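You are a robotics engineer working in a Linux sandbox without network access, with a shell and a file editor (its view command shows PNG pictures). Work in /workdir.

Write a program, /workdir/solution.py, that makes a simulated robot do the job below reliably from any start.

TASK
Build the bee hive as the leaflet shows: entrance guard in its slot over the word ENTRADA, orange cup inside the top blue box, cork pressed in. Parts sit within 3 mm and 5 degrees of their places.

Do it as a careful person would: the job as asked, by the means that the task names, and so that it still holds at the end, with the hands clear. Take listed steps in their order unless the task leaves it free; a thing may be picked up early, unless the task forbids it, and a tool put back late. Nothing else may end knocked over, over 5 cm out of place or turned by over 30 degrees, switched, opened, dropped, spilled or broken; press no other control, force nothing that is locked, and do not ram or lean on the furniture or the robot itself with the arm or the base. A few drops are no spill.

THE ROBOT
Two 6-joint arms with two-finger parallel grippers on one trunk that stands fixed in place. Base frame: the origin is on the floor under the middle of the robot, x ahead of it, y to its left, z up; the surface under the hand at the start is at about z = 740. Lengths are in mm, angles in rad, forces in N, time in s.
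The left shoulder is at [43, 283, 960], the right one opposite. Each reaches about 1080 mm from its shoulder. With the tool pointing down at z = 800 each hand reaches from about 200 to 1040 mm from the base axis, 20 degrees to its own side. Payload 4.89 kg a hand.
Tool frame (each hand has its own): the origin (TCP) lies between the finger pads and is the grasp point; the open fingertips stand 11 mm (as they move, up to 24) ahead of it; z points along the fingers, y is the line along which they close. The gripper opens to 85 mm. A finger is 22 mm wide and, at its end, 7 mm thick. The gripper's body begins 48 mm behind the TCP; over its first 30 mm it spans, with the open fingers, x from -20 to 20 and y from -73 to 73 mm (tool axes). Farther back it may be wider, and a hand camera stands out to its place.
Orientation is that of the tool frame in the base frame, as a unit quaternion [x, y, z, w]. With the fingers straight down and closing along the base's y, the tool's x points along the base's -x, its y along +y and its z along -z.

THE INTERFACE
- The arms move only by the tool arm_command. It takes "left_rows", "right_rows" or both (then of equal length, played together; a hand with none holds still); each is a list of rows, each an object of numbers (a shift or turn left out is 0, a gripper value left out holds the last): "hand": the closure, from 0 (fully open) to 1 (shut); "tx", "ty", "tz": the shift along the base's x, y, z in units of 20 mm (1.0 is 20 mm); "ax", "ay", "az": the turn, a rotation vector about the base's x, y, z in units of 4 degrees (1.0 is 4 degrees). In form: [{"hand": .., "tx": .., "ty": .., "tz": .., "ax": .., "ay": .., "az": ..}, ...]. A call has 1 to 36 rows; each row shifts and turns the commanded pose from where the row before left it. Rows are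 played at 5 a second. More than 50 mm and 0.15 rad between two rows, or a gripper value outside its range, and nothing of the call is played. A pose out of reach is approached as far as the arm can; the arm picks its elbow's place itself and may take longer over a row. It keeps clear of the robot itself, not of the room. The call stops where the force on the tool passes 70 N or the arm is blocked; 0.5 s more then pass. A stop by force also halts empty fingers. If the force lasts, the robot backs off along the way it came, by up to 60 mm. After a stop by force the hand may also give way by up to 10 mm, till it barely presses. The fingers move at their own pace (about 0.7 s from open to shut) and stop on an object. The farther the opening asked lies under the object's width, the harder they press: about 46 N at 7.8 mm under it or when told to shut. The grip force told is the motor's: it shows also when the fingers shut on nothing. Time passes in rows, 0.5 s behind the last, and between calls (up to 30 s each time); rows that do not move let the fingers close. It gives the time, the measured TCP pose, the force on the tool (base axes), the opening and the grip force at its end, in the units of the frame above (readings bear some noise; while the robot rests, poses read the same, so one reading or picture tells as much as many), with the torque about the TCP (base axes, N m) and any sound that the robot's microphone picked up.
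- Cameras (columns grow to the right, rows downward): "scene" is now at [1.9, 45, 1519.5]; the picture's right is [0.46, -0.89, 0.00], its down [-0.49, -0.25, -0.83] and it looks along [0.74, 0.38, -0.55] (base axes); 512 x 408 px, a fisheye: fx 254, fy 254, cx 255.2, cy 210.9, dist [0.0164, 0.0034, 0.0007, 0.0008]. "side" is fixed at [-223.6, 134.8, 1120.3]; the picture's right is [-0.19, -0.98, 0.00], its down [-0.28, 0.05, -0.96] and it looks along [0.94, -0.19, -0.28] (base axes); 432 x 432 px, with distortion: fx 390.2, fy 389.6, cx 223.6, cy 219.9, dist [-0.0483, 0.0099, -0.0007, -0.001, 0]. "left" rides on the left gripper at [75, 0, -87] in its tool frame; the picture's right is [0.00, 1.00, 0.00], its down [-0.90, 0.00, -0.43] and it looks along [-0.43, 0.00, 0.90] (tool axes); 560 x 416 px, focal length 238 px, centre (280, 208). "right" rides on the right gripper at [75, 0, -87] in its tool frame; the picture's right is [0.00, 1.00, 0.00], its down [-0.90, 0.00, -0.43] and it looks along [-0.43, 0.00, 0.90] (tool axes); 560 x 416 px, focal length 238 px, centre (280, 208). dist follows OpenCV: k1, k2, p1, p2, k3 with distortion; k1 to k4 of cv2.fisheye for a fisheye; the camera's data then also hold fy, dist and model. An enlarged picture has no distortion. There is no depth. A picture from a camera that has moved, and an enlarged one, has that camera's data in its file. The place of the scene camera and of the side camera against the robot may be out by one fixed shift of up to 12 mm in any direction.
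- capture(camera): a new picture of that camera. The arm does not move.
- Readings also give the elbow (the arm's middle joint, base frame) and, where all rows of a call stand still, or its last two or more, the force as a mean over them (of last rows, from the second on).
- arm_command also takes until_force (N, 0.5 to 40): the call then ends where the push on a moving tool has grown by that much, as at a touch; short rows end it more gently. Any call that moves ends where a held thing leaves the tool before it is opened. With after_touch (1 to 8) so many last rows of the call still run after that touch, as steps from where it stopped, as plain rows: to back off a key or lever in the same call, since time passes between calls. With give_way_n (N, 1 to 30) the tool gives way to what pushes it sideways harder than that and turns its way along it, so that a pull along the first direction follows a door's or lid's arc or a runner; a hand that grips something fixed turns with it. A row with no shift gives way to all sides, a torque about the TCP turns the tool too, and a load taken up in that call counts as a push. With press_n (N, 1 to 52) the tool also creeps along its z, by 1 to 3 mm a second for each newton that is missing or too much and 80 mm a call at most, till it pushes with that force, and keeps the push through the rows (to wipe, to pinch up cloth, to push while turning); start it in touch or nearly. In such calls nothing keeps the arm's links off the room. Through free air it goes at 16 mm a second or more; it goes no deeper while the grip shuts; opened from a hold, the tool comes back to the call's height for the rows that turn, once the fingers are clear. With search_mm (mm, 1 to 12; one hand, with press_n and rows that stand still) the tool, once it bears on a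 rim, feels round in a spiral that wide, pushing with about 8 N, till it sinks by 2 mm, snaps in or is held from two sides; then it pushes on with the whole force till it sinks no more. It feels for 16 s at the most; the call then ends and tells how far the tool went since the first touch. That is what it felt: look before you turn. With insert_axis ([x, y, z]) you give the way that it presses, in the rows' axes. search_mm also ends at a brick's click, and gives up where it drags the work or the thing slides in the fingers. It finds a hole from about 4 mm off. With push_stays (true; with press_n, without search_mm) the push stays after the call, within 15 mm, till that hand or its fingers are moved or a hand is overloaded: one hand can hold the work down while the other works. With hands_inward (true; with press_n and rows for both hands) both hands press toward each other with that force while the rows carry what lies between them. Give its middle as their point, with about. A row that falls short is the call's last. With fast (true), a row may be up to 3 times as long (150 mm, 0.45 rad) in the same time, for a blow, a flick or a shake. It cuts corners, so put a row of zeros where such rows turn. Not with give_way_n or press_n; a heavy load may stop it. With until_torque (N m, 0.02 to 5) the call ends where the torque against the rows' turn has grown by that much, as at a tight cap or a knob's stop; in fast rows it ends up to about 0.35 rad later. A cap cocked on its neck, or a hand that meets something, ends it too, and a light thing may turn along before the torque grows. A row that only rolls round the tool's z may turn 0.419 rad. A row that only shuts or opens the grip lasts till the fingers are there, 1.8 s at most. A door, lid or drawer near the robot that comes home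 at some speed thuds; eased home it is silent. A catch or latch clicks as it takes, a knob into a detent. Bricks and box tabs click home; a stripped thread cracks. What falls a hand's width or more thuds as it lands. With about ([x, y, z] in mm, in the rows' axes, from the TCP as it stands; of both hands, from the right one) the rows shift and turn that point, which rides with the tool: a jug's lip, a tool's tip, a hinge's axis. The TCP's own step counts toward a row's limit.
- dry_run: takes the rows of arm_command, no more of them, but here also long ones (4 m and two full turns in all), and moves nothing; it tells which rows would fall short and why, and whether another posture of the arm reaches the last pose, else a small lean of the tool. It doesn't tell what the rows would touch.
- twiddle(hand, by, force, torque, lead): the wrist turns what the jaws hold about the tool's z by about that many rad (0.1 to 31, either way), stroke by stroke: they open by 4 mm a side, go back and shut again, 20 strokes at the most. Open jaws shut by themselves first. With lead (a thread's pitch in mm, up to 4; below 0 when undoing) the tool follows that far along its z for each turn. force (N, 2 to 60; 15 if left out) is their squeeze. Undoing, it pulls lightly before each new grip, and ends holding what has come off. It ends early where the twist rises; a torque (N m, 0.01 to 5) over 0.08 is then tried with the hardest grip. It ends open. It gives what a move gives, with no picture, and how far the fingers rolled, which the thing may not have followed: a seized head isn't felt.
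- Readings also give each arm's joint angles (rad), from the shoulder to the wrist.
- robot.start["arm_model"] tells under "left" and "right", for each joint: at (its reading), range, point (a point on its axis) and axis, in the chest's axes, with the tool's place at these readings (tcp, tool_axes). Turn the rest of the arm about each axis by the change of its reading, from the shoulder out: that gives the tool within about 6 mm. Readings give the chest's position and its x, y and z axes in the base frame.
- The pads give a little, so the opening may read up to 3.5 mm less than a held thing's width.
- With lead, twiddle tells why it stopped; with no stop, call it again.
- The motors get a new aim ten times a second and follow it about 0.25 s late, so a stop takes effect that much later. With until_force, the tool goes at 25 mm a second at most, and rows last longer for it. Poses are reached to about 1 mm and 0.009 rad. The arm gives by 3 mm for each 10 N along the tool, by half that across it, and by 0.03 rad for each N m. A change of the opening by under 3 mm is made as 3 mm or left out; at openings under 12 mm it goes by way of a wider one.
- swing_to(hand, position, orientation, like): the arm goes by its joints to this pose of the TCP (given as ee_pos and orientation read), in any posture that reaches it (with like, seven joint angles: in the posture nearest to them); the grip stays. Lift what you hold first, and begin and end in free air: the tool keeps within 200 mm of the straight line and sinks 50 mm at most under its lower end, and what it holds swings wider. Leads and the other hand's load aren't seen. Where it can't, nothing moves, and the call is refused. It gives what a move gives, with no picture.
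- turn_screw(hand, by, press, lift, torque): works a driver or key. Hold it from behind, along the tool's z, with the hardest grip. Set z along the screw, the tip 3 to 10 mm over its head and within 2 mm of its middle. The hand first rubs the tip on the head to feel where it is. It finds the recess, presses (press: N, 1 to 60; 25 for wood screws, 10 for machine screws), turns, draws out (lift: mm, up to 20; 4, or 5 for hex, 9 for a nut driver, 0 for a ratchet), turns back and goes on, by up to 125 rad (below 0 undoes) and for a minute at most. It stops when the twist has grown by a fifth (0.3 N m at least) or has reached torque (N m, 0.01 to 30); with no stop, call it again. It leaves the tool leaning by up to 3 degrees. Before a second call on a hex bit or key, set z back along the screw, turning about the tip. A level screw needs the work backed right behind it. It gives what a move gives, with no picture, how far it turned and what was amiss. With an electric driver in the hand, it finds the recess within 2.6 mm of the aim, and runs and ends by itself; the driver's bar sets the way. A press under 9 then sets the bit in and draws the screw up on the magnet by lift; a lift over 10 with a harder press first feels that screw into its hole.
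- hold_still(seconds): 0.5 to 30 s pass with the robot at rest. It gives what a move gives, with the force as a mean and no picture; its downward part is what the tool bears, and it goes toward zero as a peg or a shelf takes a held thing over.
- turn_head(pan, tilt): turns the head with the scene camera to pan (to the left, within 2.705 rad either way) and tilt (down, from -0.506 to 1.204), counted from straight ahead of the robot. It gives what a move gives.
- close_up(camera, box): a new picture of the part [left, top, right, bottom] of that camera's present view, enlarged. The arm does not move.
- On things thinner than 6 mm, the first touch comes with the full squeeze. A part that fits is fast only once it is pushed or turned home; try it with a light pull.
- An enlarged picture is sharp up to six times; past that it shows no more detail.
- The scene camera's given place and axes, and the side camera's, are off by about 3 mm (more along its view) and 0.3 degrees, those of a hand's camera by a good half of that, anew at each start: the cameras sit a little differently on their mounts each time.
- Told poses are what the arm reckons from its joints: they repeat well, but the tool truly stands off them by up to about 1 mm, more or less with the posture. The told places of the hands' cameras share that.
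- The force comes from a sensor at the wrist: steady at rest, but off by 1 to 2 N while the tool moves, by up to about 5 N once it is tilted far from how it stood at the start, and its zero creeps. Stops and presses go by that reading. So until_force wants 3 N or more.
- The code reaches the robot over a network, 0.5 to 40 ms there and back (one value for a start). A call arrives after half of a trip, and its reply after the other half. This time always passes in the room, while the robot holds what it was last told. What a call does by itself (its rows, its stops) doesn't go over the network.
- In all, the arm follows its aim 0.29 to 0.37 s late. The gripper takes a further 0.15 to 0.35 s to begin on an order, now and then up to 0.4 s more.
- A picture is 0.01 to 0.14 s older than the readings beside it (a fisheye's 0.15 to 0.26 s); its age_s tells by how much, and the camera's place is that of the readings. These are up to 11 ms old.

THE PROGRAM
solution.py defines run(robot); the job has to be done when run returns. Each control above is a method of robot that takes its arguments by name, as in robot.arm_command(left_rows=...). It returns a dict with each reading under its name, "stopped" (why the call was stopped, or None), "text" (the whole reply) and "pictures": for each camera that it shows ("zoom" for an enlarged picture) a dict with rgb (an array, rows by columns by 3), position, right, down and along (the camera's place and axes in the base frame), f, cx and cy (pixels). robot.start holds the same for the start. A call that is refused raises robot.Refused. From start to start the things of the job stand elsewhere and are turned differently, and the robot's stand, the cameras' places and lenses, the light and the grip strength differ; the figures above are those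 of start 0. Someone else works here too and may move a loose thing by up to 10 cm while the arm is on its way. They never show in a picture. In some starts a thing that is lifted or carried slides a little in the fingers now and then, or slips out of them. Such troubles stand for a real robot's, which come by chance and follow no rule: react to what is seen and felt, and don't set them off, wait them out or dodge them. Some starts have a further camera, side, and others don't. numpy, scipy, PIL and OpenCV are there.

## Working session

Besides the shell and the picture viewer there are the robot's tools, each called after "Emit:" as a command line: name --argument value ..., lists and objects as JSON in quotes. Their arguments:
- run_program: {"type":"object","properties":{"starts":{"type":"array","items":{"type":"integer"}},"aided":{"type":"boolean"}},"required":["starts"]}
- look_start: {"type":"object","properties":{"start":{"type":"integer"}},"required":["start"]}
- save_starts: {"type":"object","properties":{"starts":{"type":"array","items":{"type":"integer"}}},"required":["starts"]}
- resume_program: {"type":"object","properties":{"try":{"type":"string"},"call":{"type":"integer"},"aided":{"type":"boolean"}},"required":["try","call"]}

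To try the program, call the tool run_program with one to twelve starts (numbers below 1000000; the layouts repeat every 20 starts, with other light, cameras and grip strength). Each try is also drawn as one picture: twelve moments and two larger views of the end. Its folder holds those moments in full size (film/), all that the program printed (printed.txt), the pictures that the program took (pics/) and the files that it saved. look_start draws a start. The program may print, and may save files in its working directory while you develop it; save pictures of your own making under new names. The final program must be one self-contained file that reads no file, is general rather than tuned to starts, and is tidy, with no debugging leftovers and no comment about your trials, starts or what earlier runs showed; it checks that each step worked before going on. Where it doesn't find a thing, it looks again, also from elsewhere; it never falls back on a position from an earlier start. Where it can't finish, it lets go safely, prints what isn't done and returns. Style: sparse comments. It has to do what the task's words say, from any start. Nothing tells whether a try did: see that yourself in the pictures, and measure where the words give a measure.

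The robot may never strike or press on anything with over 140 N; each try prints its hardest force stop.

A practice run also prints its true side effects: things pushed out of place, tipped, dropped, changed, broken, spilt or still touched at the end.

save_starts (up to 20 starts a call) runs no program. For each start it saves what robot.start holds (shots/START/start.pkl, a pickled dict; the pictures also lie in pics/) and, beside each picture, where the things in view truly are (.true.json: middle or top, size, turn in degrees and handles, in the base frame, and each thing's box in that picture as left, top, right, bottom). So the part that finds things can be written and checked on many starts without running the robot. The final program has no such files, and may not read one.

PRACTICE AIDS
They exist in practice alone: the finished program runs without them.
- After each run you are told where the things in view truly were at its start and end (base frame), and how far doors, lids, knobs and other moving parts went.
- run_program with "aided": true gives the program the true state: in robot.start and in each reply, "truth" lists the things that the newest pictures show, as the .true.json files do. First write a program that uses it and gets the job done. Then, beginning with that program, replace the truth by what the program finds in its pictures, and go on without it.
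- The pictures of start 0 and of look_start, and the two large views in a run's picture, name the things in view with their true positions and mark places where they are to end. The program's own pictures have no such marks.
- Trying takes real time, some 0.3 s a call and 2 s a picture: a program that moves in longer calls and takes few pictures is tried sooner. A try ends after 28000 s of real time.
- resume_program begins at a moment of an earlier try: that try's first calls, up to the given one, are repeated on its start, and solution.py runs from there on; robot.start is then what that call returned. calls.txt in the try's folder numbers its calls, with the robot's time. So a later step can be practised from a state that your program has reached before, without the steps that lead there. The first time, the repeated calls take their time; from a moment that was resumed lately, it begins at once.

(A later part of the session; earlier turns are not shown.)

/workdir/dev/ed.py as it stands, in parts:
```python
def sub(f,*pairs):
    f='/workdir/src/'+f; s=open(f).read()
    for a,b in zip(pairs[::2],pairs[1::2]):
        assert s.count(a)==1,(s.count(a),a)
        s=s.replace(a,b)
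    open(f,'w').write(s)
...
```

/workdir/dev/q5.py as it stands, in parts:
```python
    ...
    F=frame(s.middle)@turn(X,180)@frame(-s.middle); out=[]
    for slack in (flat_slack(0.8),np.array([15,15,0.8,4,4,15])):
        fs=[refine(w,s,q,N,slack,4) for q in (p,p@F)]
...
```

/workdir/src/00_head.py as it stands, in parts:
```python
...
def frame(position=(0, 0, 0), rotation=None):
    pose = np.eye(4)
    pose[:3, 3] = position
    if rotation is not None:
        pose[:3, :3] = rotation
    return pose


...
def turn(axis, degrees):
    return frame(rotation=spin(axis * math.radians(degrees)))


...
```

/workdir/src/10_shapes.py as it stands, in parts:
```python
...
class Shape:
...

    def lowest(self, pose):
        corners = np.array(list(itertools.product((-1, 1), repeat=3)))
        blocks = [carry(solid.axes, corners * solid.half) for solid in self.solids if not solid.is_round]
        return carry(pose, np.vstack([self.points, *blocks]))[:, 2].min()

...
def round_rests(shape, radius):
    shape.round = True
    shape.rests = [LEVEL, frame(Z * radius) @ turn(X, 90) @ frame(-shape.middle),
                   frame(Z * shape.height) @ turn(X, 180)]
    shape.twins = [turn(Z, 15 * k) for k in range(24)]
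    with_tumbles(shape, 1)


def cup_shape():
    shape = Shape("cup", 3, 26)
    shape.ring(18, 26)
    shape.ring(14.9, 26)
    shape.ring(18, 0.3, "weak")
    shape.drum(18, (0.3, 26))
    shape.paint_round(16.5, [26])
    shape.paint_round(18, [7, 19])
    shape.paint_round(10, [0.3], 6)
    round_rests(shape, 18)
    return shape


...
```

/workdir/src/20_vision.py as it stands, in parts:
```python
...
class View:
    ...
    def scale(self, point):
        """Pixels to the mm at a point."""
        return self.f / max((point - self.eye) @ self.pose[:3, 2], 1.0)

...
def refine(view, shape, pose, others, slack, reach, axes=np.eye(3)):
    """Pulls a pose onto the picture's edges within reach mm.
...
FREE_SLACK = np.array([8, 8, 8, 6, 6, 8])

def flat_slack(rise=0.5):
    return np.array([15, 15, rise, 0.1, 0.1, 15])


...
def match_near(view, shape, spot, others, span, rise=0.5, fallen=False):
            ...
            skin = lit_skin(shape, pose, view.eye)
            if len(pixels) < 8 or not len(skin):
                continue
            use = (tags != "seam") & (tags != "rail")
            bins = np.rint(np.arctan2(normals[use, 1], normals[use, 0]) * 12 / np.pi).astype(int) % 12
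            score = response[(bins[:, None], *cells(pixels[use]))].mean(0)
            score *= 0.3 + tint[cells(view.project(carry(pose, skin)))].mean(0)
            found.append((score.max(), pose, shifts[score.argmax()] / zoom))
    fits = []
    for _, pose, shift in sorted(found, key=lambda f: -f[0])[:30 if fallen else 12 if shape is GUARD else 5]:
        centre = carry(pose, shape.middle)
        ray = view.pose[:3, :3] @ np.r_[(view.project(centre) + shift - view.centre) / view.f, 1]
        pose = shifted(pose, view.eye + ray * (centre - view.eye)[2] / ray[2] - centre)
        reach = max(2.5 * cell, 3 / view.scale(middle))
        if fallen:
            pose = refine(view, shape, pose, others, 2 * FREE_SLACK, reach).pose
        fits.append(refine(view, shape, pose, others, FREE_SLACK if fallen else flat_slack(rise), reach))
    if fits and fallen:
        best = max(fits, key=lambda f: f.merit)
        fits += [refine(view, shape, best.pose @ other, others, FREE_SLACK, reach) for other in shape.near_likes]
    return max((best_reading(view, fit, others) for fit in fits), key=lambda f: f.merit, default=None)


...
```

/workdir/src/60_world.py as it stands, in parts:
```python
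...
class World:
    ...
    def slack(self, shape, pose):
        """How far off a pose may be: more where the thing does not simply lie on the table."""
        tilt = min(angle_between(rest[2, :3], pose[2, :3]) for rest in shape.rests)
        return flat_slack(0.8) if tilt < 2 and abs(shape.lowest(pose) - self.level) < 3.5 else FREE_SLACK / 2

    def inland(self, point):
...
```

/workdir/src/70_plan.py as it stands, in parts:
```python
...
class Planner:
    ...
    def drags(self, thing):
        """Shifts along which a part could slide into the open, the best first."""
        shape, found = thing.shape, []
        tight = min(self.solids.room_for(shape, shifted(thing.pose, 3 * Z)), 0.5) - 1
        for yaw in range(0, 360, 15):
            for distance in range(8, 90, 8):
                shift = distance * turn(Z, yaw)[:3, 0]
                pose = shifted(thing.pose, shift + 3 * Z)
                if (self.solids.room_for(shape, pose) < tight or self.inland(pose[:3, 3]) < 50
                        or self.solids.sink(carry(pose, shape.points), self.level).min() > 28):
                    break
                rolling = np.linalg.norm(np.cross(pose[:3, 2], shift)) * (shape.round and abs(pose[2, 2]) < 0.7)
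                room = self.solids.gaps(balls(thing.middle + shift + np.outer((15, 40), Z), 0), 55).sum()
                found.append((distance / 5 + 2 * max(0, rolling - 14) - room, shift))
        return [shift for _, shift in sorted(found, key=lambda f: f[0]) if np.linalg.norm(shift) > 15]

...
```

View /workdir/view/a.png

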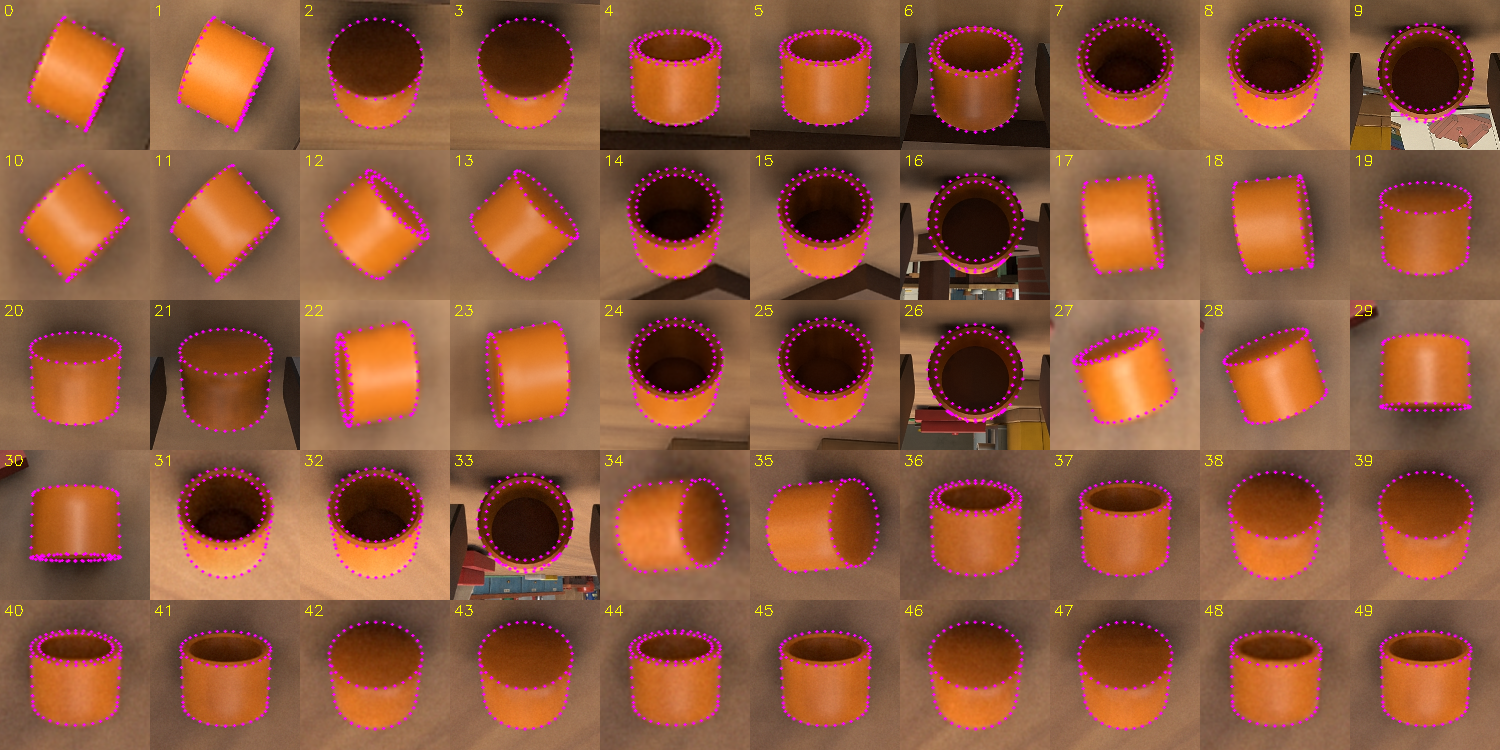

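```bash
cd /workdir && cat > /tmp/e4.py <<'EOF'
exec(open('/workdir/dev/ed.py').read())
sub('10_shapes.py','''    def lowest(self, pose):''','''    def rolls(self, pose):
        return self.round and abs(pose[2, 2]) < 0.7

    def lowest(self, pose):''',
'''    round_rests(shape, 18)
''','''    round_rests(shape, 18)
    shape.near_likes = [frame(shape.middle) @ turn(X, 180) @ frame(-shape.middle)]
''')
sub('20_vision.py','''def flat_slack(rise=0.5):
    return np.array([15, 15, rise, 0.1, 0.1, 15])
''','''def flat_slack(shape, pose, rise):
    """How far off a thing on a level top may be; a round one on its side lies a little aslant."""
    tilt = 4 if shape.rolls(pose) else 0.1
    return np.array([15, 15, rise, tilt, tilt, 15])
''',
'''    fits = []
    for _, pose, shift in sorted(found''','''    fits, reach = [], max(2.5 * cell, 3 / view.scale(middle))

    def settle(pose):
        return refine(view, shape, pose, others, FREE_SLACK if fallen else flat_slack(shape, pose, rise), reach)

    for _, pose, shift in sorted(found''',
'''        reach = max(2.5 * cell, 3 / view.scale(middle))
        if fallen:
            pose = refine(view, shape, pose, others, 2 * FREE_SLACK, reach).pose
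        fits.append(refine(view, shape, pose, others, FREE_SLACK if fallen else flat_slack(rise), reach))
    if fits and fallen:
        best = max(fits, key=lambda f: f.merit)
        fits += [refine(view, shape, best.pose @ other, others, FREE_SLACK, reach) for other in shape.near_likes]
''','''        fits.append(settle(refine(view, shape, pose, others, 2 * FREE_SLACK, reach).pose if fallen else pose))
    if fits and (fallen or shape.round):
        best = max(fits, key=lambda f: f.merit)
        fits += [settle(best.pose @ other) for other in shape.near_likes]
''')
sub('60_world.py','''        return flat_slack(0.8) if tilt < 2 and abs(shape.lowest(pose) - self.level) < 3.5 else FREE_SLACK / 2
''','''        flat = tilt < (6 if shape.rolls(pose) else 2) and abs(shape.lowest(pose) - self.level) < 3.5
        return flat_slack(shape, pose, 0.8) if flat else FREE_SLACK / 2
''')
sub('70_plan.py','* (shape.round and abs(pose[2, 2]) < 0.7)','* shape.rolls(pose)')
EOF
python3 /tmp/e4.py; grep -n "flat_slack" -r dev/*.py src/*.py | cut -c1-120; cat dev/t6.py; sed -i 's/flat_slack(0.8)/np.array([15,15,0.8,.1,.1,15])/' dev/q5.py; python3 dev/q5.py cork | cut -c1-170
```

```text
dev/c1.py:10:        f=refine(v,sh,P,oth,flat_slack(1),4)
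dev/q5.py:27:    for slack in (flat_slack(0.8),np.array([15,15,0.8,4,4,15])):
dev/t6.py:13:        f=refine(v,sh,P,Solids([]),flat_slack(1.5),4)
src/20_vision.py:255:def flat_slack(shape, pose, rise):
src/20_vision.py:316:        return refine(view, shape, pose, others, FREE_SLACK if fallen else flat_slack(shape, pose, 
src/60_world.py:74:        return flat_slack(shape, pose, 0.8) if flat else FREE_SLACK / 2
# small parts in stored hand views: is the true pose found from a poor guess?
exec(open('/workdir/dev/common.py').read())
rng=np.random.default_rng(0); bad=[]; stat={}
job=Job.__new__(Job)
for d in sorted(glob.glob('runs/'+sys.argv[1]+'*/views.pkl')):
    d=d[:-10]; s=int(d.split('start')[1]); truth=shot(s%20,'left')[1]; seen=set()
    for k,(w,n,v,p) in enumerate(load_views(d)):
        sh={'guard':GUARD,'cork':CORK,'cup':CUP}.get(n)
        if w!='spot' or sh is None or n not in sys.argv[2]: continue
        P=next((P for q,P in truth if q is sh),None)
        if P is None: continue
        key=(n,tuple(np.round(v.eye/15)),round(v.f/50))
        f=refine(v,sh,P,Solids([]),flat_slack(1.5),4)
        if key in seen or f.edge<0.6 or f.in_sight<0.5 or f.colour<0.15 or misfit(sh,f.pose,P)[0]>4 or v.scale(P[:3,3])<0.65: continue
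        seen.add(key)
        job.world=World(); t=job.world.one(sh); t.lost=True
        t.pose=frame(np.r_[carry(P,sh.middle)[:2]+rng.normal(0,5,2),740])@turn(Z,rng.uniform(0,360))@sh.rests[rng.integers(len(sh.rests))]
        close=v.f>300; t0=time.time()
        g=job.sightings(v,t,0 if close else 150,t.pose if close else None)[0]
        e=misfit(sh,g.pose,f.pose); ok=e[0]<3 and e[1]<8 and g.sure
        stat.setdefault((n,close),[]).append((ok,e[0]<12,g.edge,time.time()-t0))
        if not ok and (close or e[0]>12):
            print(d[5:],k+1,n,close,np.round(e,1),f'e{g.edge:.2f} c{g.colour:.2f} m{g.merit:.0f} true e{f.edge:.2f} c{f.colour:.2f} m{f.merit:.0f} s{f.in_sight:.2f}')
            bad+=[chip(v,sh,g.pose,250,f'{d[5:]} {k+1}',rad=45),chip(v,sh,f.pose,250,'true',rad=45)]
for k,r in stat.items(): r=np.array(r); print(k,len(r),'ok',r[:,0].sum(),'near',r[:,1].sum(),'edge',np.percentile(r[:,2],[0,10,50]).round(2),'t',r[:,3].mean().round(1))
if bad: cv2.imwrite('view/a.png',grid(bad[:24],6))
0 020_start61 113 spot sc2.5 face+0.11 e0.86 c0.84 m 20.6 t 90.0 e0.43 c0.80 m-98.8 t 90.0 | e0.85 c0.84 m 20.2 t 90.5 e0.45 c0.81 m-98.7 t 91.4
1 020_start61 114 spot sc1.6 face-0.70 e0.94 c0.72 m 17.6 t 90.0 e0.39 c0.76 m-98.8 t 90.0 | e0.94 c0.72 m 17.5 t 89.7 e0.53 c0.81 m-98.7 t101.1
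2 020_start61 115 spot sc3.4 face-0.70 e0.93 c0.76 m 24.6 t 90.0 e0.37 c0.75 m-98.9 t 90.0 | e0.94 c0.76 m 24.6 t 90.2 e0.33 c0.76 m-98.9 t 97.9
3 020_start61 116 betw sc5.0 face-0.90 e0.93 c0.65 m 19.1 t 90.0 e0.72 c0.59 m  9.9 t 90.0 | e0.93 c0.65 m 19.1 t 90.2 e0.67 c0.60 m  7.1 t 90.7
4 020_start61 121 spot sc3.0 face+0.72 e0.79 c0.75 m 15.7 t 90.0 e0.52 c0.74 m-98.7 t 90.0 | e0.80 c0.75 m 16.6 t 89.7 e0.35 c0.71 m-98.9 t 98.6
5 020_start61 122 betw sc4.3 face+0.91 e0.90 c0.78 m 24.4 t 90.0 e0.65 c0.67 m  7.4 t 90.0 | e0.90 c0.78 m 24.7 t 90.4 e0.65 c0.67 m  7.3 t 90.3
6 020_start66 98 spot sc0.8 face-0.15 e0.81 c0.87 m  9.4 t 90.0 e0.53 c0.76 m-98.7 t 90.0 | e0.82 c0.88 m  9.6 t 90.0 e0.48 c0.64 m-98.9 t 96.0
7 020_start66 99 spot sc3.2 face-0.15 e0.86 c0.93 m 22.0 t 90.0 e0.31 c0.92 m-98.8 t 90.0 | e0.85 c0.93 m 21.4 t 89.6 e0.30 c0.91 m-98.8 t 94.4
8 020_start66 101 spot sc0.8 face-0.01 e0.84 c0.82 m 10.2 t 90.0 e0.59 c0.68 m  4.8 t 90.0 | e0.86 c0.82 m 10.6 t 92.1 e0.64 c0.63 m  5.8 t 94.1
9 020_start66 102 spot sc3.2 face-0.01 e0.88 c0.95 m 22.2 t 90.0 e0.40 c0.89 m-98.7 t 90.0 | e0.90 c0.95 m 23.2 t 90.3 e0.42 c0.90 m-98.7 t 96.3
10 020_start66 104 spot sc0.8 face-0.01 e0.82 c0.78 m  9.7 t 90.0 e0.58 c0.69 m  4.6 t 90.0 | e0.82 c0.79 m  9.7 t 90.4 e0.53 c0.64 m-98.8 t 91.6
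11 020_start66 105 spot sc3.2 face-0.01 e0.88 c0.93 m 22.1 t 90.0 e0.32 c0.86 m-98.8 t 90.0 | e0.88 c0.93 m 22.5 t 90.4 e0.34 c0.86 m-98.8 t 94.0
12 020_start66 107 spot sc0.8 face-0.01 e0.81 c0.82 m  9.5 t 90.0 e0.50 c0.68 m-98.8 t 90.0 | e0.80 c0.84 m  9.3 t 90.8 e0.53 c0.67 m-98.8 t 92.9
13 020_start66 108 spot sc3.2 face-0.01 e0.88 c0.93 m 22.2 t 90.1 e0.29 c0.89 m-98.8 t 90.0 | e0.88 c0.93 m 22.4 t 90.3 e0.33 c0.90 m-98.8 t 94.5
14 020_start66 110 spot sc0.8 face-0.01 e0.84 c0.86 m 10.1 t 90.0 e0.61 c0.67 m  5.2 t 90.0 | e0.86 c0.88 m 10.7 t 92.0 e0.64 c0.64 m  5.9 t 94.3
15 020_start66 111 spot sc3.2 face-0.01 e0.87 c0.95 m 21.8 t 90.1 e0.28 c0.85 m-98.9 t 89.9 | e0.87 c0.95 m 22.0 t 90.2 e0.31 c0.88 m-98.8 t 93.4
16 021_start65 160 spot sc3.4 face-1.00 e1.00 c0.99 m 18.3 t180.0 e0.62 c0.92 m  6.0 t  0.0 | e1.00 c1.00 m 18.7 t179.7 e0.60 c0.92 m  5.0 t  2.6
17 021_start65 161 spot sc1.6 face-0.55 e0.89 c0.79 m 15.6 t180.0 e0.40 c0.36 m-99.2 t  0.0 | e0.88 c0.78 m 15.1 t179.3 e0.46 c0.67 m-98.9 t  9.2
18 021_start65 162 spot sc3.3 face-0.55 e0.93 c0.83 m 23.9 t179.9 e0.25 c0.35 m-99.4 t  0.0 | e0.96 c0.83 m 25.0 t179.1 e0.32 c0.57 m-99.1 t 13.9
19 021_start65 163 betw sc4.8 face-0.16 e0.94 c0.86 m 24.5 t179.9 e0.49 c0.76 m-98.7 t  0.1 | e0.94 c0.86 m 24.7 t179.8 e0.55 c0.00 m-99.4 t  7.6
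20 021_start65 166 spot sc1.3 face+0.73 e0.92 c0.72 m 15.9 t 89.7 e0.74 c0.70 m  9.7 t 90.3 | e0.92 c0.72 m 15.9 t 89.7 e0.51 c0.83 m-98.7 t 98.8
21 021_start65 167 spot sc3.0 face+0.73 e0.88 c0.80 m 22.1 t 89.6 e0.63 c0.76 m  6.0 t 90.4 | e0.88 c0.80 m 22.1 t 89.5 e0.46 c0.72 m-98.8 t100.4
22 021_start70 152 spot sc0.8 face+0.00 e0.70 c0.89 m  7.1 t 90.0 e0.60 c0.87 m  4.5 t 90.0 | e0.69 c0.89 m  6.8 t 91.0 e0.58 c0.87 m  4.3 t 90.8
23 021_start70 153 spot sc3.1 face-0.00 e0.81 c0.82 m 16.4 t 90.0 e0.31 c0.76 m-98.9 t 90.0 | e0.81 c0.82 m 16.5 t 90.7 e0.35 c0.75 m-98.9 t 92.7
24 021_start70 155 spot sc1.3 face+0.72 e0.69 c0.85 m  7.8 t 90.0 e0.51 c0.85 m-98.6 t 90.0 | e0.73 c0.84 m  9.5 t 91.2 e0.47 c0.84 m-98.7 t 97.4
25 021_start70 156 spot sc3.0 face+0.73 e0.81 c0.77 m 18.1 t 90.0 e0.57 c0.77 m  3.1 t 90.0 | e0.82 c0.77 m 18.7 t 90.0 e0.43 c0.75 m-98.8 t105.4
26 021_start70 158 betw sc4.3 face+0.91 e0.93 c0.78 m 26.4 t 90.0 e0.67 c0.73 m  8.8 t 90.0 | e0.94 c0.79 m 26.8 t 90.7 e0.67 c0.73 m  8.8 t 89.7
27 021_start70 165 spot sc0.8 face-0.24 e0.80 c0.90 m  9.0 t 90.0 e0.52 c0.91 m-98.6 t 90.0 | e0.81 c0.90 m  9.2 t 92.0 e0.51 c0.89 m-98.6 t 99.8
28 021_start70 166 spot sc3.3 face-0.24 e0.75 c0.89 m 14.9 t 90.0 e0.32 c0.80 m-98.9 t 90.0 | e0.76 c0.89 m 15.1 t 89.8 e0.33 c0.83 m-98.8 t 99.8
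29 021_start70 168 spot sc1.3 face-0.39 e0.81 c0.84 m 12.5 t 90.0 e0.53 c0.78 m-98.7 t 90.0 | e0.81 c0.84 m 12.8 t 90.9 e0.56 c0.77 m  3.3 t 87.0
30 021_start70 169 spot sc3.3 face-0.39 e0.79 c0.83 m 17.0 t 90.0 e0.31 c0.75 m-98.9 t 90.0 | e0.78 c0.83 m 16.8 t 90.1 e0.27 c0.76 m-99.0 t105.5
31 021_start70 171 betw sc4.9 face-0.56 e0.89 c0.63 m 24.7 t 90.0 e0.15 c0.64 m-99.2 t 90.0 | e0.89 c0.62 m 24.6 t 90.8 e0.22 c0.66 m-99.1 t101.4
32 021_start70 174 spot sc1.2 face+0.15 e0.70 c0.84 m  8.0 t 90.0 e0.43 c0.79 m-98.8 t 90.0 | e0.69 c0.83 m  7.5 t 94.5 e0.42 c0.79 m-98.8 t 89.8
33 021_start70 175 spot sc3.1 face+0.15 e0.89 c0.81 m 22.4 t 90.0 e0.33 c0.76 m-98.9 t 90.0 | e0.80 c0.81 m 16.5 t 94.6 e0.36 c0.73 m-98.9 t 84.3
34 021_start70 176 betw sc4.4 face+0.22 e0.82 c0.89 m 20.4 t 90.0 e0.31 c0.84 m-98.8 t 90.0 | e0.74 c0.90 m 14.5 t 92.7 e0.27 c0.82 m-98.9 t 82.9
35 021_start70 190 spot sc0.8 face+0.41 e0.68 c0.81 m  6.3 t 90.0 e0.41 c0.76 m-98.8 t 90.0 | e0.74 c0.80 m  7.7 t 93.1 e0.46 c0.84 m-98.7 t 94.9
36 021_start70 191 spot sc3.1 face+0.40 e0.87 c0.89 m 22.7 t 90.0 e0.35 c0.73 m-98.9 t 90.0 | e0.87 c0.89 m 22.3 t 90.1 e0.35 c0.78 m-98.9 t 97.4
37 021_start70 192 spot sc1.3 face+0.72 e0.70 c0.78 m  8.3 t 90.0 e0.64 c0.79 m  5.8 t 90.0 | e0.77 c0.78 m 10.7 t 92.4 e0.55 c0.76 m-98.7 t 98.1
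38 022_start67 224 spot sc0.7 face-0.85 e0.90 c0.92 m 10.0 t180.0 e0.89 c0.69 m  8.9 t  0.0 | e0.91 c0.89 m 10.1 t177.4 e0.90 c0.71 m  8.9 t  3.1
39 022_start67 225 spot sc3.3 face-0.85 e0.94 c0.93 m 23.5 t180.0 e0.75 c0.52 m 12.2 t  0.1 | e0.95 c0.93 m 24.2 t179.3 e0.57 c0.50 m  2.6 t  7.7
40 022_start67 227 spot sc1.6 face-0.55 e0.94 c0.79 m 18.0 t180.0 e0.29 c0.48 m-99.2 t  0.0 | e0.95 c0.78 m 18.1 t179.0 e0.42 c0.73 m-98.9 t 11.7
41 022_start67 228 spot sc3.3 face-0.55 e0.87 c0.80 m 19.6 t180.0 e0.22 c0.39 m-99.4 t  0.0 | e0.88 c0.79 m 20.1 t179.3 e0.26 c0.73 m-99.0 t 11.5
42 022_start67 229 betw sc4.8 face-0.16 e0.92 c0.76 m 24.1 t179.9 e0.29 c0.70 m-99.0 t  0.1 | e0.93 c0.75 m 24.9 t178.8 e0.36 c0.54 m-99.1 t 11.6
43 022_start67 232 spot sc1.3 face+0.70 e0.70 c0.78 m  8.6 t 91.6 e0.62 c0.77 m  5.5 t 88.4 | e0.71 c0.78 m  9.3 t 92.3 e0.64 c0.77 m  6.4 t 86.6
44 022_start67 233 spot sc3.0 face+0.73 e0.84 c0.79 m 20.7 t 89.5 e0.60 c0.76 m  4.9 t 90.5 | e0.84 c0.79 m 20.7 t 89.5 e0.38 c0.90 m-98.7 t103.3
45 022_start67 234 betw sc4.2 face+0.89 e0.94 c0.78 m 26.9 t 90.5 e0.67 c0.72 m  8.7 t 89.5 | e0.93 c0.78 m 26.8 t 90.5 e0.67 c0.72 m  8.8 t 90.0
46 022_start68 196 spot sc0.9 face-0.94 e0.79 c0.46 m  7.4 t137.3 e0.75 c0.31 m  5.3 t 42.7 | e0.79 c0.46 m  7.5 t136.3 e0.76 c0.32 m  5.5 t 41.6
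47 022_start72 187 spot sc0.8 face-0.06 e0.89 c0.75 m 10.9 t 90.0 e0.63 c0.74 m  5.5 t 90.0 | e0.90 c0.75 m 11.1 t 91.3 e0.68 c0.75 m  6.6 t 94.8
48 022_start72 188 spot sc3.2 face-0.06 e0.89 c0.79 m 22.7 t 90.0 e0.54 c0.68 m-98.8 t 90.0 | e0.91 c0.79 m 23.5 t 88.0 e0.53 c0.71 m-98.8 t 98.0
49 022_start72 190 spot sc1.3 face+0.73 e0.70 c0.62 m  8.4 t 90.0 e0.56 c0.60 m  3.1 t 90.0 | e0.72 c0.62 m  9.3 t 91.5 e0.52 c0.60 m-98.9 t 96.2
50 022_start72 191 spot sc3.0 face+0.73 e0.85 c0.64 m 21.5 t 90.0 e0.62 c0.61 m  6.2 t 90.0 | e0.85 c0.64 m 21.6 t 90.2 e0.42 c0.64 m-98.9 t 99.2
51 022_start72 192 betw sc4.3 face+0.91 e0.93 c0.65 m 26.5 t 90.0 e0.67 c0.59 m  8.7 t 90.0 | e0.95 c0.65 m 27.5 t 90.7 e0.67 c0.59 m  8.6 t 89.7
52 022_start72 201 spot sc3.2 face-0.15 e0.89 c0.83 m 23.3 t 90.0 e0.38 c0.73 m-98.9 t 90.0 | e0.89 c0.83 m 23.2 t 89.7 e0.36 c0.71 m-98.9 t 92.4
53 022_start72 204 spot sc1.3 face-0.39 e0.84 c0.75 m 14.1 t 90.0 e0.57 c0.72 m  3.7 t 90.0 | e0.85 c0.75 m 14.5 t 91.0 e0.57 c0.72 m  3.9 t 89.3
54 022_start72 205 spot sc3.3 face-0.39 e0.81 c0.73 m 18.8 t 90.0 e0.37 c0.69 m-98.9 t 90.0 | e0.81 c0.73 m 18.9 t 90.5 e0.33 c0.68 m-99.0 t 97.7
55 022_start72 207 betw sc4.9 face-0.56 e0.90 c0.52 m 23.4 t 90.0 e0.20 c0.45 m-99.3 t 90.0 | e0.91 c0.52 m 23.7 t 90.7 e0.25 c0.53 m-99.2 t 97.7
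56 022_start72 210 spot sc1.2 face+0.14 e0.79 c0.89 m 11.5 t 90.0 e0.58 c0.74 m  4.1 t 90.0 | e0.77 c0.89 m 10.7 t 90.7 e0.61 c0.75 m  4.9 t 89.3
57 022_start72 211 spot sc3.1 face+0.14 e0.89 c0.82 m 23.2 t 90.0 e0.34 c0.82 m-98.8 t 90.0 | e0.81 c0.82 m 17.7 t 93.5 e0.34 c0.78 m-98.9 t 89.2
58 022_start79 12 spot sc0.9 face-0.42 e0.79 c0.96 m 10.6 t 90.0 e0.54 c0.91 m-98.6 t 90.0 | e0.78 c0.96 m 10.5 t 88.7 e0.48 c0.80 m-98.7 t 96.4
59 022_start79 17 spot sc0.7 face-0.29 e0.75 c0.89 m  7.7 t 90.0 e0.54 c0.85 m-98.6 t 90.0 | e0.73 c0.89 m  7.5 t 91.1 e0.54 c0.81 m-98.7 t 98.0
60 022_start79 19 spot sc0.9 face-0.26 e0.81 c0.80 m 10.0 t 90.0 e0.54 c0.76 m-98.7 t 90.0 | e0.82 c0.80 m 10.4 t 91.7 e0.58 c0.68 m  4.5 t 96.0
61 022_start79 20 spot sc3.2 face-0.25 e0.82 c0.92 m 19.6 t 90.0 e0.32 c0.79 m-98.9 t 90.0 | e0.83 c0.91 m 20.2 t 90.2 e0.40 c0.87 m-98.7 t 96.8
62 022_start79 23 spot sc1.2 face+0.44 e0.73 c0.74 m  9.7 t 90.0 e0.51 c0.72 m-98.8 t 90.0 | e0.82 c0.75 m 13.1 t 92.8 e0.52 c0.74 m-98.7 t 98.9
63 022_start79 24 spot sc3.1 face+0.44 e0.93 c0.89 m 26.5 t 90.0 e0.41 c0.75 m-98.8 t 90.0 | e0.93 c0.89 m 26.5 t 90.1 e0.41 c0.73 m-98.9 t102.2
64 022_start79 39 spot sc1.2 face-0.48 e0.74 c0.78 m 10.4 t 90.0 e0.58 c0.72 m  4.2 t 90.0 | e0.75 c0.78 m 10.7 t 90.6 e0.58 c0.71 m  4.0 t 93.5
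65 022_start79 63 spot sc1.3 face+0.91 e0.72 c0.92 m  9.3 t 90.0 e0.64 c0.91 m  6.4 t 90.0 | e0.80 c0.92 m 12.2 t 92.4 e0.73 c0.91 m  9.9 t 86.4
66 022_start79 73 spot sc1.1 face+0.81 e0.80 c0.85 m 11.0 t 90.0 e0.65 c0.84 m  6.6 t 90.0 | e0.86 c0.85 m 12.8 t 92.0 e0.56 c0.83 m  3.5 t 95.0
67 022_start79 236 spot sc1.3 face+0.37 e0.77 c0.82 m 12.0 t 90.0 e0.52 c0.83 m-98.7 t 90.0 | e0.80 c0.82 m 13.4 t 91.5 e0.52 c0.83 m-98.6 t 90.0
68 023_start60 150 spot sc1.3 face+0.71 e0.62 c0.77 m  5.1 t 90.0 e0.35 c0.55 m-99.1 t 90.0 | e0.69 c0.78 m  7.7 t 91.7 e0.42 c0.80 m-98.8 t 93.8
69 023_start60 151 spot sc2.9 face+0.72 e0.81 c0.82 m 17.3 t 90.0 e0.31 c0.52 m-99.2 t 90.0 | e0.81 c0.82 m 17.4 t 90.1 e0.31 c0.52 m-99.2 t 90.5
70 023_start60 152 betw sc4.3 face+0.91 e0.97 c0.72 m 30.9 t 90.1 e0.69 c0.60 m 10.5 t 90.0 | e0.97 c0.72 m 30.7 t 90.9 e0.49 c0.47 m-99.0 t101.0
71 023_start62 125 spot sc0.8 face-0.42 e0.84 c0.91 m 10.5 t 90.0 e0.61 c0.82 m  5.1 t 90.0 | e0.85 c0.91 m 10.7 t 88.7 e0.64 c0.81 m  5.8 t 90.6
72 023_start62 126 spot sc3.2 face-0.42 e0.82 c0.95 m 19.2 t 90.0 e0.31 c0.91 m-98.8 t 90.0 | e0.85 c0.95 m 21.0 t 90.8 e0.30 c0.92 m-98.8 t100.2
73 023_start62 128 spot sc3.0 face+0.73 e0.76 c0.85 m 14.9 t 90.0 e0.52 c0.84 m-98.6 t 90.0 | e0.76 c0.85 m 14.9 t 89.9 e0.36 c0.83 m-98.8 t 98.8
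74 023_start62 129 betw sc4.3 face+0.92 e0.93 c0.65 m 27.3 t 90.0 e0.68 c0.64 m  9.6 t 90.0 | e0.94 c0.65 m 27.6 t 90.5 e0.68 c0.64 m  9.6 t 90.0
75 023_start73 117 spot sc1.4 face+0.15 e0.76 c0.74 m 11.2 t 90.0 e0.55 c0.76 m  3.2 t 90.0 | e0.79 c0.73 m 11.8 t 92.2 e0.56 c0.74 m  3.4 t 85.9
76 023_start73 118 spot sc3.2 face+0.15 e0.90 c0.79 m 23.4 t 90.0 e0.40 c0.73 m-98.9 t 90.0 | e0.84 c0.81 m 18.9 t 93.8 e0.47 c0.72 m-98.8 t 85.2
77 023_start73 120 spot sc1.3 face+0.72 e0.78 c0.85 m 11.5 t 90.0 e0.59 c0.89 m  4.5 t 90.0 | e0.77 c0.85 m 11.3 t 88.8 e0.61 c0.89 m  5.1 t 92.1
78 023_start73 121 spot sc3.0 face+0.72 e0.89 c0.90 m 23.7 t 90.0 e0.63 c0.84 m  6.7 t 90.0 | e0.89 c0.90 m 23.9 t 89.8 e0.43 c0.91 m-98.7 t 96.1
79 023_start73 122 betw sc4.3 face+0.91 e0.96 c0.49 m 26.5 t 90.0 e0.70 c0.46 m  9.4 t 90.0 | e0.96 c0.49 m 26.4 t 90.1 e0.71 c0.46 m  9.6 t 90.4
80 026_start1017 85 spot sc0.8 face-0.25 e0.78 c0.86 m  8.5 t 90.0 e0.57 c0.75 m  4.2 t 90.0 | e0.81 c0.86 m  9.1 t 88.5 e0.65 c0.77 m  5.9 t 94.9
81 026_start1017 86 spot sc3.3 face-0.25 e0.76 c0.78 m 14.7 t 90.0 e0.29 c0.73 m-99.0 t 90.0 | e0.76 c0.78 m 15.0 t 90.0 e0.37 c0.58 m-99.1 t100.3
82 026_start1017 87 spot sc1.3 face+0.72 e0.69 c0.71 m  8.0 t 90.0 e0.63 c0.71 m  5.7 t 90.0 | e0.73 c0.71 m  9.7 t 91.2 e0.52 c0.71 m-98.8 t101.7
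83 026_start1017 88 spot sc3.0 face+0.72 e0.88 c0.72 m 22.2 t 90.0 e0.35 c0.71 m-98.9 t 90.0 | e0.88 c0.71 m 22.2 t 90.0 e0.48 c0.67 m-98.9 t103.1
84 026_start1017 89 betw sc4.2 face+0.91 e0.94 c0.77 m 26.6 t 90.0 e0.75 c0.74 m 13.2 t 90.0 | e0.94 c0.77 m 27.0 t 90.7 e0.75 c0.74 m 13.3 t 89.8
85 026_start1018 12 spot sc1.0 face+0.06 e0.77 c0.95 m 10.2 t 90.0 e0.63 c0.79 m  5.8 t 90.0 | e0.78 c0.95 m 10.4 t 90.0 e0.65 c0.79 m  6.6 t 91.1
86 026_start1018 17 spot sc0.9 face-0.06 e0.73 c0.81 m  7.9 t 90.0 e0.55 c0.75 m-98.7 t 90.0 | e0.74 c0.82 m  8.0 t 91.2 e0.66 c0.82 m  6.3 t 82.2
87 026_start1018 18 spot sc3.2 face-0.06 e0.71 c0.88 m 11.6 t 90.0 e0.43 c0.85 m-98.7 t 90.0 | e0.73 c0.87 m 12.6 t 87.9 e0.48 c0.85 m-98.7 t 98.5
88 026_start1018 21 spot sc1.3 face+0.72 e0.60 c0.82 m  5.1 t 90.0 e0.44 c0.81 m-98.8 t 90.0 | e0.61 c0.82 m  5.4 t 90.4 e0.46 c0.82 m-98.7 t 94.0
89 026_start1018 22 spot sc3.0 face+0.72 e0.84 c0.78 m 21.9 t 90.0 e0.37 c0.80 m-98.8 t 90.0 | e0.85 c0.78 m 22.1 t 90.2 e0.44 c0.79 m-98.8 t100.4
90 026_start1018 26 betw sc4.2 face+0.91 e0.94 c0.73 m 29.0 t 90.1 e0.74 c0.75 m 13.6 t 90.0 | e0.95 c0.73 m 29.8 t 90.8 e0.74 c0.75 m 13.8 t 89.7
91 027_start1001 86 spot sc1.0 face-0.77 e0.95 c0.82 m 15.1 t180.0 e0.81 c0.59 m 10.6 t  0.0 | e0.97 c0.82 m 15.4 t179.4 e0.88 c0.60 m 12.5 t  4.4
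92 027_start1001 87 spot sc3.3 face-0.77 e0.87 c0.82 m 20.8 t180.0 e0.49 c0.52 m-99.0 t  0.0 | e0.87 c0.82 m 20.8 t179.8 e0.43 c0.51 m-99.1 t  3.7
93 027_start1001 88 spot sc1.5 face-0.53 e0.97 c0.66 m 18.6 t180.0 e0.36 c0.42 m-99.2 t  0.0 | e0.97 c0.66 m 18.6 t179.9 e0.49 c0.63 m-98.9 t 10.6
94 027_start1001 89 spot sc3.3 face-0.53 e0.92 c0.58 m 22.1 t179.9 e0.24 c0.30 m-99.5 t  0.1 | e0.93 c0.58 m 22.5 t179.3 e0.28 c0.49 m-99.2 t 12.6
95 027_start1001 90 betw sc4.8 face-0.16 e0.93 c0.80 m 25.9 t179.9 e0.58 c0.00 m-99.4 t  0.1 | e0.95 c0.79 m 27.2 t178.7 e0.56 c0.00 m-99.4 t  3.6
96 027_start1001 93 spot sc1.3 face+0.72 e0.88 c0.73 m 14.4 t 89.6 e0.73 c0.71 m  9.3 t 90.4 | e0.89 c0.73 m 14.9 t 89.6 e0.70 c0.73 m  8.0 t 97.1
97 027_start1001 94 spot sc3.0 face+0.72 e0.90 c0.78 m 23.1 t 89.8 e0.62 c0.76 m  5.6 t 90.2 | e0.89 c0.78 m 23.0 t 89.8 e0.40 c0.79 m-98.8 t 96.3
98 027_start1001 95 betw sc4.3 face+0.90 e0.93 c0.84 m 26.6 t 90.3 e0.68 c0.80 m  9.7 t 89.7 | e0.93 c0.84 m 26.6 t 90.4 e0.68 c0.80 m  9.5 t 90.1
99 027_start1005 18 spot sc1.2 face-0.70 e0.71 c0.74 m  7.9 t 90.0 e0.50 c0.66 m-98.8 t 90.0 | e0.71 c0.74 m  7.9 t 90.0 e0.56 c0.72 m  3.3 t 96.0
100 027_start1005 19 spot sc3.0 face+0.72 e0.94 c0.82 m 27.1 t 90.0 e0.72 c0.80 m 11.5 t 90.0 | e0.94 c0.82 m 27.1 t 90.1 e0.60 c0.82 m  4.6 t101.3
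101 027_start1005 20 spot sc1.2 face+0.16 e0.77 c0.87 m 10.6 t 90.0 e0.46 c0.87 m-98.7 t 90.0 | e0.86 c0.87 m 13.1 t 96.5 e0.50 c0.82 m-98.7 t 85.7
102 027_start1005 21 spot sc3.1 face+0.16 e0.89 c0.83 m 23.3 t 90.0 e0.29 c0.76 m-98.9 t 90.0 | e0.84 c0.83 m 19.1 t 94.6 e0.27 c0.76 m-99.0 t 88.2
103 027_start1005 22 betw sc4.5 face+0.23 e0.89 c0.90 m 25.6 t 90.0 e0.29 c0.88 m-98.8 t 90.0 | e0.75 c0.91 m 15.2 t 94.5 e0.28 c0.86 m-98.9 t 81.8
104 027_start1012 96 spot sc0.9 face+0.37 e0.71 c0.86 m  7.7 t 90.0 e0.44 c0.85 m-98.7 t 90.0 | e0.73 c0.86 m  8.5 t 91.7 e0.44 c0.85 m-98.7 t 89.9
105 027_start1012 97 spot sc3.1 face+0.37 e0.70 c0.81 m 11.6 t 90.0 e0.24 c0.64 m-99.1 t 90.0 | e0.69 c0.81 m 11.4 t 89.9 e0.29 c0.62 m-99.1 t100.2
106 027_start1012 99 spot sc3.0 face+0.72 e0.75 c0.69 m 14.2 t 90.0 e0.53 c0.66 m-98.8 t 90.0 | e0.75 c0.69 m 14.2 t 89.9 e0.34 c0.69 m-99.0 t 98.7
107 027_start1012 100 betw sc4.3 face+0.91 e0.93 c0.81 m 24.8 t 90.0 e0.68 c0.63 m  8.6 t 90.0 | e0.94 c0.81 m 25.2 t 90.7 e0.68 c0.63 m  8.6 t 89.8
108 027_start1012 105 spot sc0.6 face+0.75 e0.86 c0.84 m  8.1 t 90.0 e0.64 c0.84 m  5.2 t 90.0 | e0.86 c0.84 m  8.1 t 90.4 e0.65 c0.84 m  5.3 t 88.4
109 027_start1012 106 spot sc3.0 face+0.75 e0.77 c0.75 m 15.5 t 90.0 e0.55 c0.78 m  1.8 t 90.0 | e0.77 c0.75 m 15.4 t 90.2 e0.52 c0.77 m-98.7 t 96.5
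110 027_start1012 107 spot sc1.3 face+0.42 e0.64 c0.87 m  6.3 t 90.0 e0.46 c0.83 m-98.7 t 90.0 | e0.68 c0.87 m  8.0 t 91.5 e0.46 c0.82 m-98.7 t 92.0
111 027_start1012 108 spot sc3.1 face+0.42 e0.78 c0.93 m 17.1 t 90.0 e0.40 c0.91 m-98.7 t 90.0 | e0.78 c0.93 m 17.3 t 90.1 e0.34 c0.90 m-98.8 t 93.9
112 027_start1012 109 spot sc1.3 face+0.42 e0.63 c0.89 m  6.1 t 90.0 e0.45 c0.89 m-98.7 t 90.0 | e0.66 c0.88 m  7.1 t 91.9 e0.41 c0.83 m-98.8 t 97.2
113 027_start1012 110 spot sc3.1 face+0.43 e0.76 c0.88 m 15.5 t 90.0 e0.29 c0.86 m-98.8 t 90.0 | e0.76 c0.88 m 15.5 t 90.2 e0.34 c0.88 m-98.8 t102.0
114 027_start1012 111 betw sc4.4 face+0.61 e0.81 c0.86 m 19.5 t 90.0 e0.31 c0.78 m-98.9 t 90.0 | e0.81 c0.86 m 19.5 t 90.0 e0.34 c0.72 m-98.9 t101.9
115 027_start1012 114 spot sc1.3 face+0.71 e0.66 c0.88 m  7.1 t 90.0 e0.39 c0.85 m-98.8 t 90.0 | e0.68 c0.88 m  8.3 t 91.7 e0.38 c0.86 m-98.8 t 95.4
116 027_start1013 94 spot sc1.1 face-0.95 e0.85 c0.98 m 12.6 t180.0 e0.83 c0.82 m 11.3 t  0.0 | e0.88 c0.98 m 13.5 t177.3 e0.86 c0.83 m 11.9 t  3.2
117 027_start1013 95 spot sc3.3 face-0.95 e0.94 c0.98 m 24.9 t180.0 e0.61 c0.70 m  5.8 t  0.0 | e0.94 c0.98 m 24.7 t179.6 e0.58 c0.75 m  3.9 t  4.1
118 027_start1013 96 spot sc1.6 face-0.55 e0.97 c0.92 m 20.7 t179.9 e0.41 c0.51 m-99.1 t  0.0 | e0.98 c0.92 m 21.0 t178.9 e0.48 c0.85 m-98.7 t 11.3
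119 027_start1013 97 spot sc3.3 face-0.55 e0.89 c0.93 m 22.9 t179.9 e0.28 c0.43 m-99.3 t  0.1 | e0.92 c0.93 m 24.6 t178.6 e0.32 c0.84 m-98.8 t 11.6
120 027_start1013 98 betw sc4.7 face-0.15 e0.93 c0.83 m 25.1 t179.9 e0.36 c0.49 m-99.1 t  0.1 | e0.93 c0.83 m 25.2 t179.6 e0.44 c0.71 m-98.9 t  4.5
121 027_start1013 101 spot sc1.3 face+0.70 e0.74 c0.83 m 10.3 t 91.6 e0.50 c0.86 m-98.6 t 88.4 | e0.75 c0.83 m 10.7 t 92.0 e0.49 c0.89 m-98.6 t 95.8
122 027_start1013 102 spot sc3.0 face+0.73 e0.84 c0.83 m 21.3 t 89.8 e0.57 c0.81 m  3.2 t 90.2 | e0.85 c0.83 m 21.4 t 89.8 e0.34 c0.88 m-98.8 t 95.0
123 027_start1013 104 betw sc4.2 face+0.91 e0.95 c0.80 m 29.1 t 90.6 e0.68 c0.79 m  9.8 t 89.4 | e0.95 c0.80 m 29.0 t 90.6 e0.68 c0.79 m  9.9 t 89.8
124 027_start1018 12 spot sc1.0 face+0.07 e0.78 c0.90 m 10.3 t 90.0 e0.57 c0.77 m  3.9 t 90.0 | e0.82 c0.89 m 11.6 t 93.0 e0.57 c0.77 m  4.0 t 90.3
125 027_start1018 17 spot sc0.8 face-0.05 e0.78 c0.75 m  9.0 t 90.0 e0.58 c0.72 m  4.6 t 90.0 | e0.80 c0.75 m  9.4 t 93.4 e0.53 c0.73 m-98.7 t 97.6
126 027_start1018 18 spot sc3.2 face-0.05 e0.74 c0.87 m 13.7 t 90.0 e0.38 c0.86 m-98.8 t 90.0 | e0.77 c0.87 m 15.3 t 89.0 e0.42 c0.87 m-98.7 t 94.7
127 027_start1018 21 spot sc1.3 face+0.72 e0.65 c0.82 m  7.1 t 90.0 e0.57 c0.83 m  3.7 t 90.0 | e0.65 c0.82 m  6.9 t 90.6 e0.43 c0.84 m-98.7 t 92.5
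128 027_start1018 22 spot sc3.0 face+0.72 e0.85 c0.76 m 22.2 t 90.0 e0.37 c0.78 m-98.9 t 90.0 | e0.85 c0.76 m 22.3 t 90.3 e0.41 c0.81 m-98.8 t 95.1
129 027_start1018 26 betw sc4.2 face+0.90 e0.91 c0.74 m 26.9 t 90.1 e0.71 c0.68 m 11.7 t 89.9 | e0.92 c0.75 m 27.6 t 90.9 e0.71 c0.68 m 11.6 t 89.5
130 027_start1018 85 spot sc0.8 face-0.21 e0.96 c0.81 m 12.6 t 90.0 e0.56 c0.73 m  3.9 t 90.0 | e0.96 c0.81 m 12.7 t 90.4 e0.64 c0.71 m  5.6 t 94.3
131 027_start1018 86 spot sc3.2 face-0.21 e0.83 c0.73 m 19.6 t 90.0 e0.41 c0.62 m-99.0 t 90.0 | e0.83 c0.73 m 19.6 t 89.9 e0.45 c0.68 m-98.9 t 97.8
132 027_start1018 87 spot sc1.4 face+0.00 e0.91 c0.62 m 15.7 t 90.0 e0.60 c0.53 m  4.3 t 90.0 | e0.93 c0.61 m 16.2 t 91.5 e0.58 c0.55 m  3.9 t 92.1
133 027_start1018 88 spot sc3.2 face+0.01 e0.90 c0.61 m 22.2 t 90.0 e0.49 c0.65 m-98.9 t 90.0 | e0.90 c0.62 m 21.9 t 89.3 e0.56 c0.65 m  2.6 t 91.6
134 027_start1018 89 betw sc4.6 face+0.02 e0.96 c0.52 m 24.2 t 90.0 e0.47 c0.63 m-98.9 t 90.0 | e0.97 c0.52 m 24.1 t 89.7 e0.51 c0.58 m-98.9 t 91.8
135 027_start1018 92 spot sc1.2 face+0.13 e0.91 c0.85 m 16.1 t 91.4 e0.64 c0.80 m  6.3 t 88.6 | e0.90 c0.85 m 15.6 t 91.7 e0.66 c0.80 m  6.9 t 90.4
136 027_start1018 93 spot sc3.1 face+0.16 e0.92 c0.85 m 26.0 t 89.8 e0.44 c0.77 m-98.8 t 90.2 | e0.92 c0.85 m 25.9 t 89.8 e0.48 c0.77 m-98.8 t 92.6
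137 027_start1018 94 betw sc4.5 face+0.18 e0.85 c0.93 m 22.1 t 93.8 e0.40 c0.83 m-98.8 t 86.2 | e0.84 c0.93 m 21.3 t 94.7 e0.43 c0.81 m-98.8 t 81.4
```

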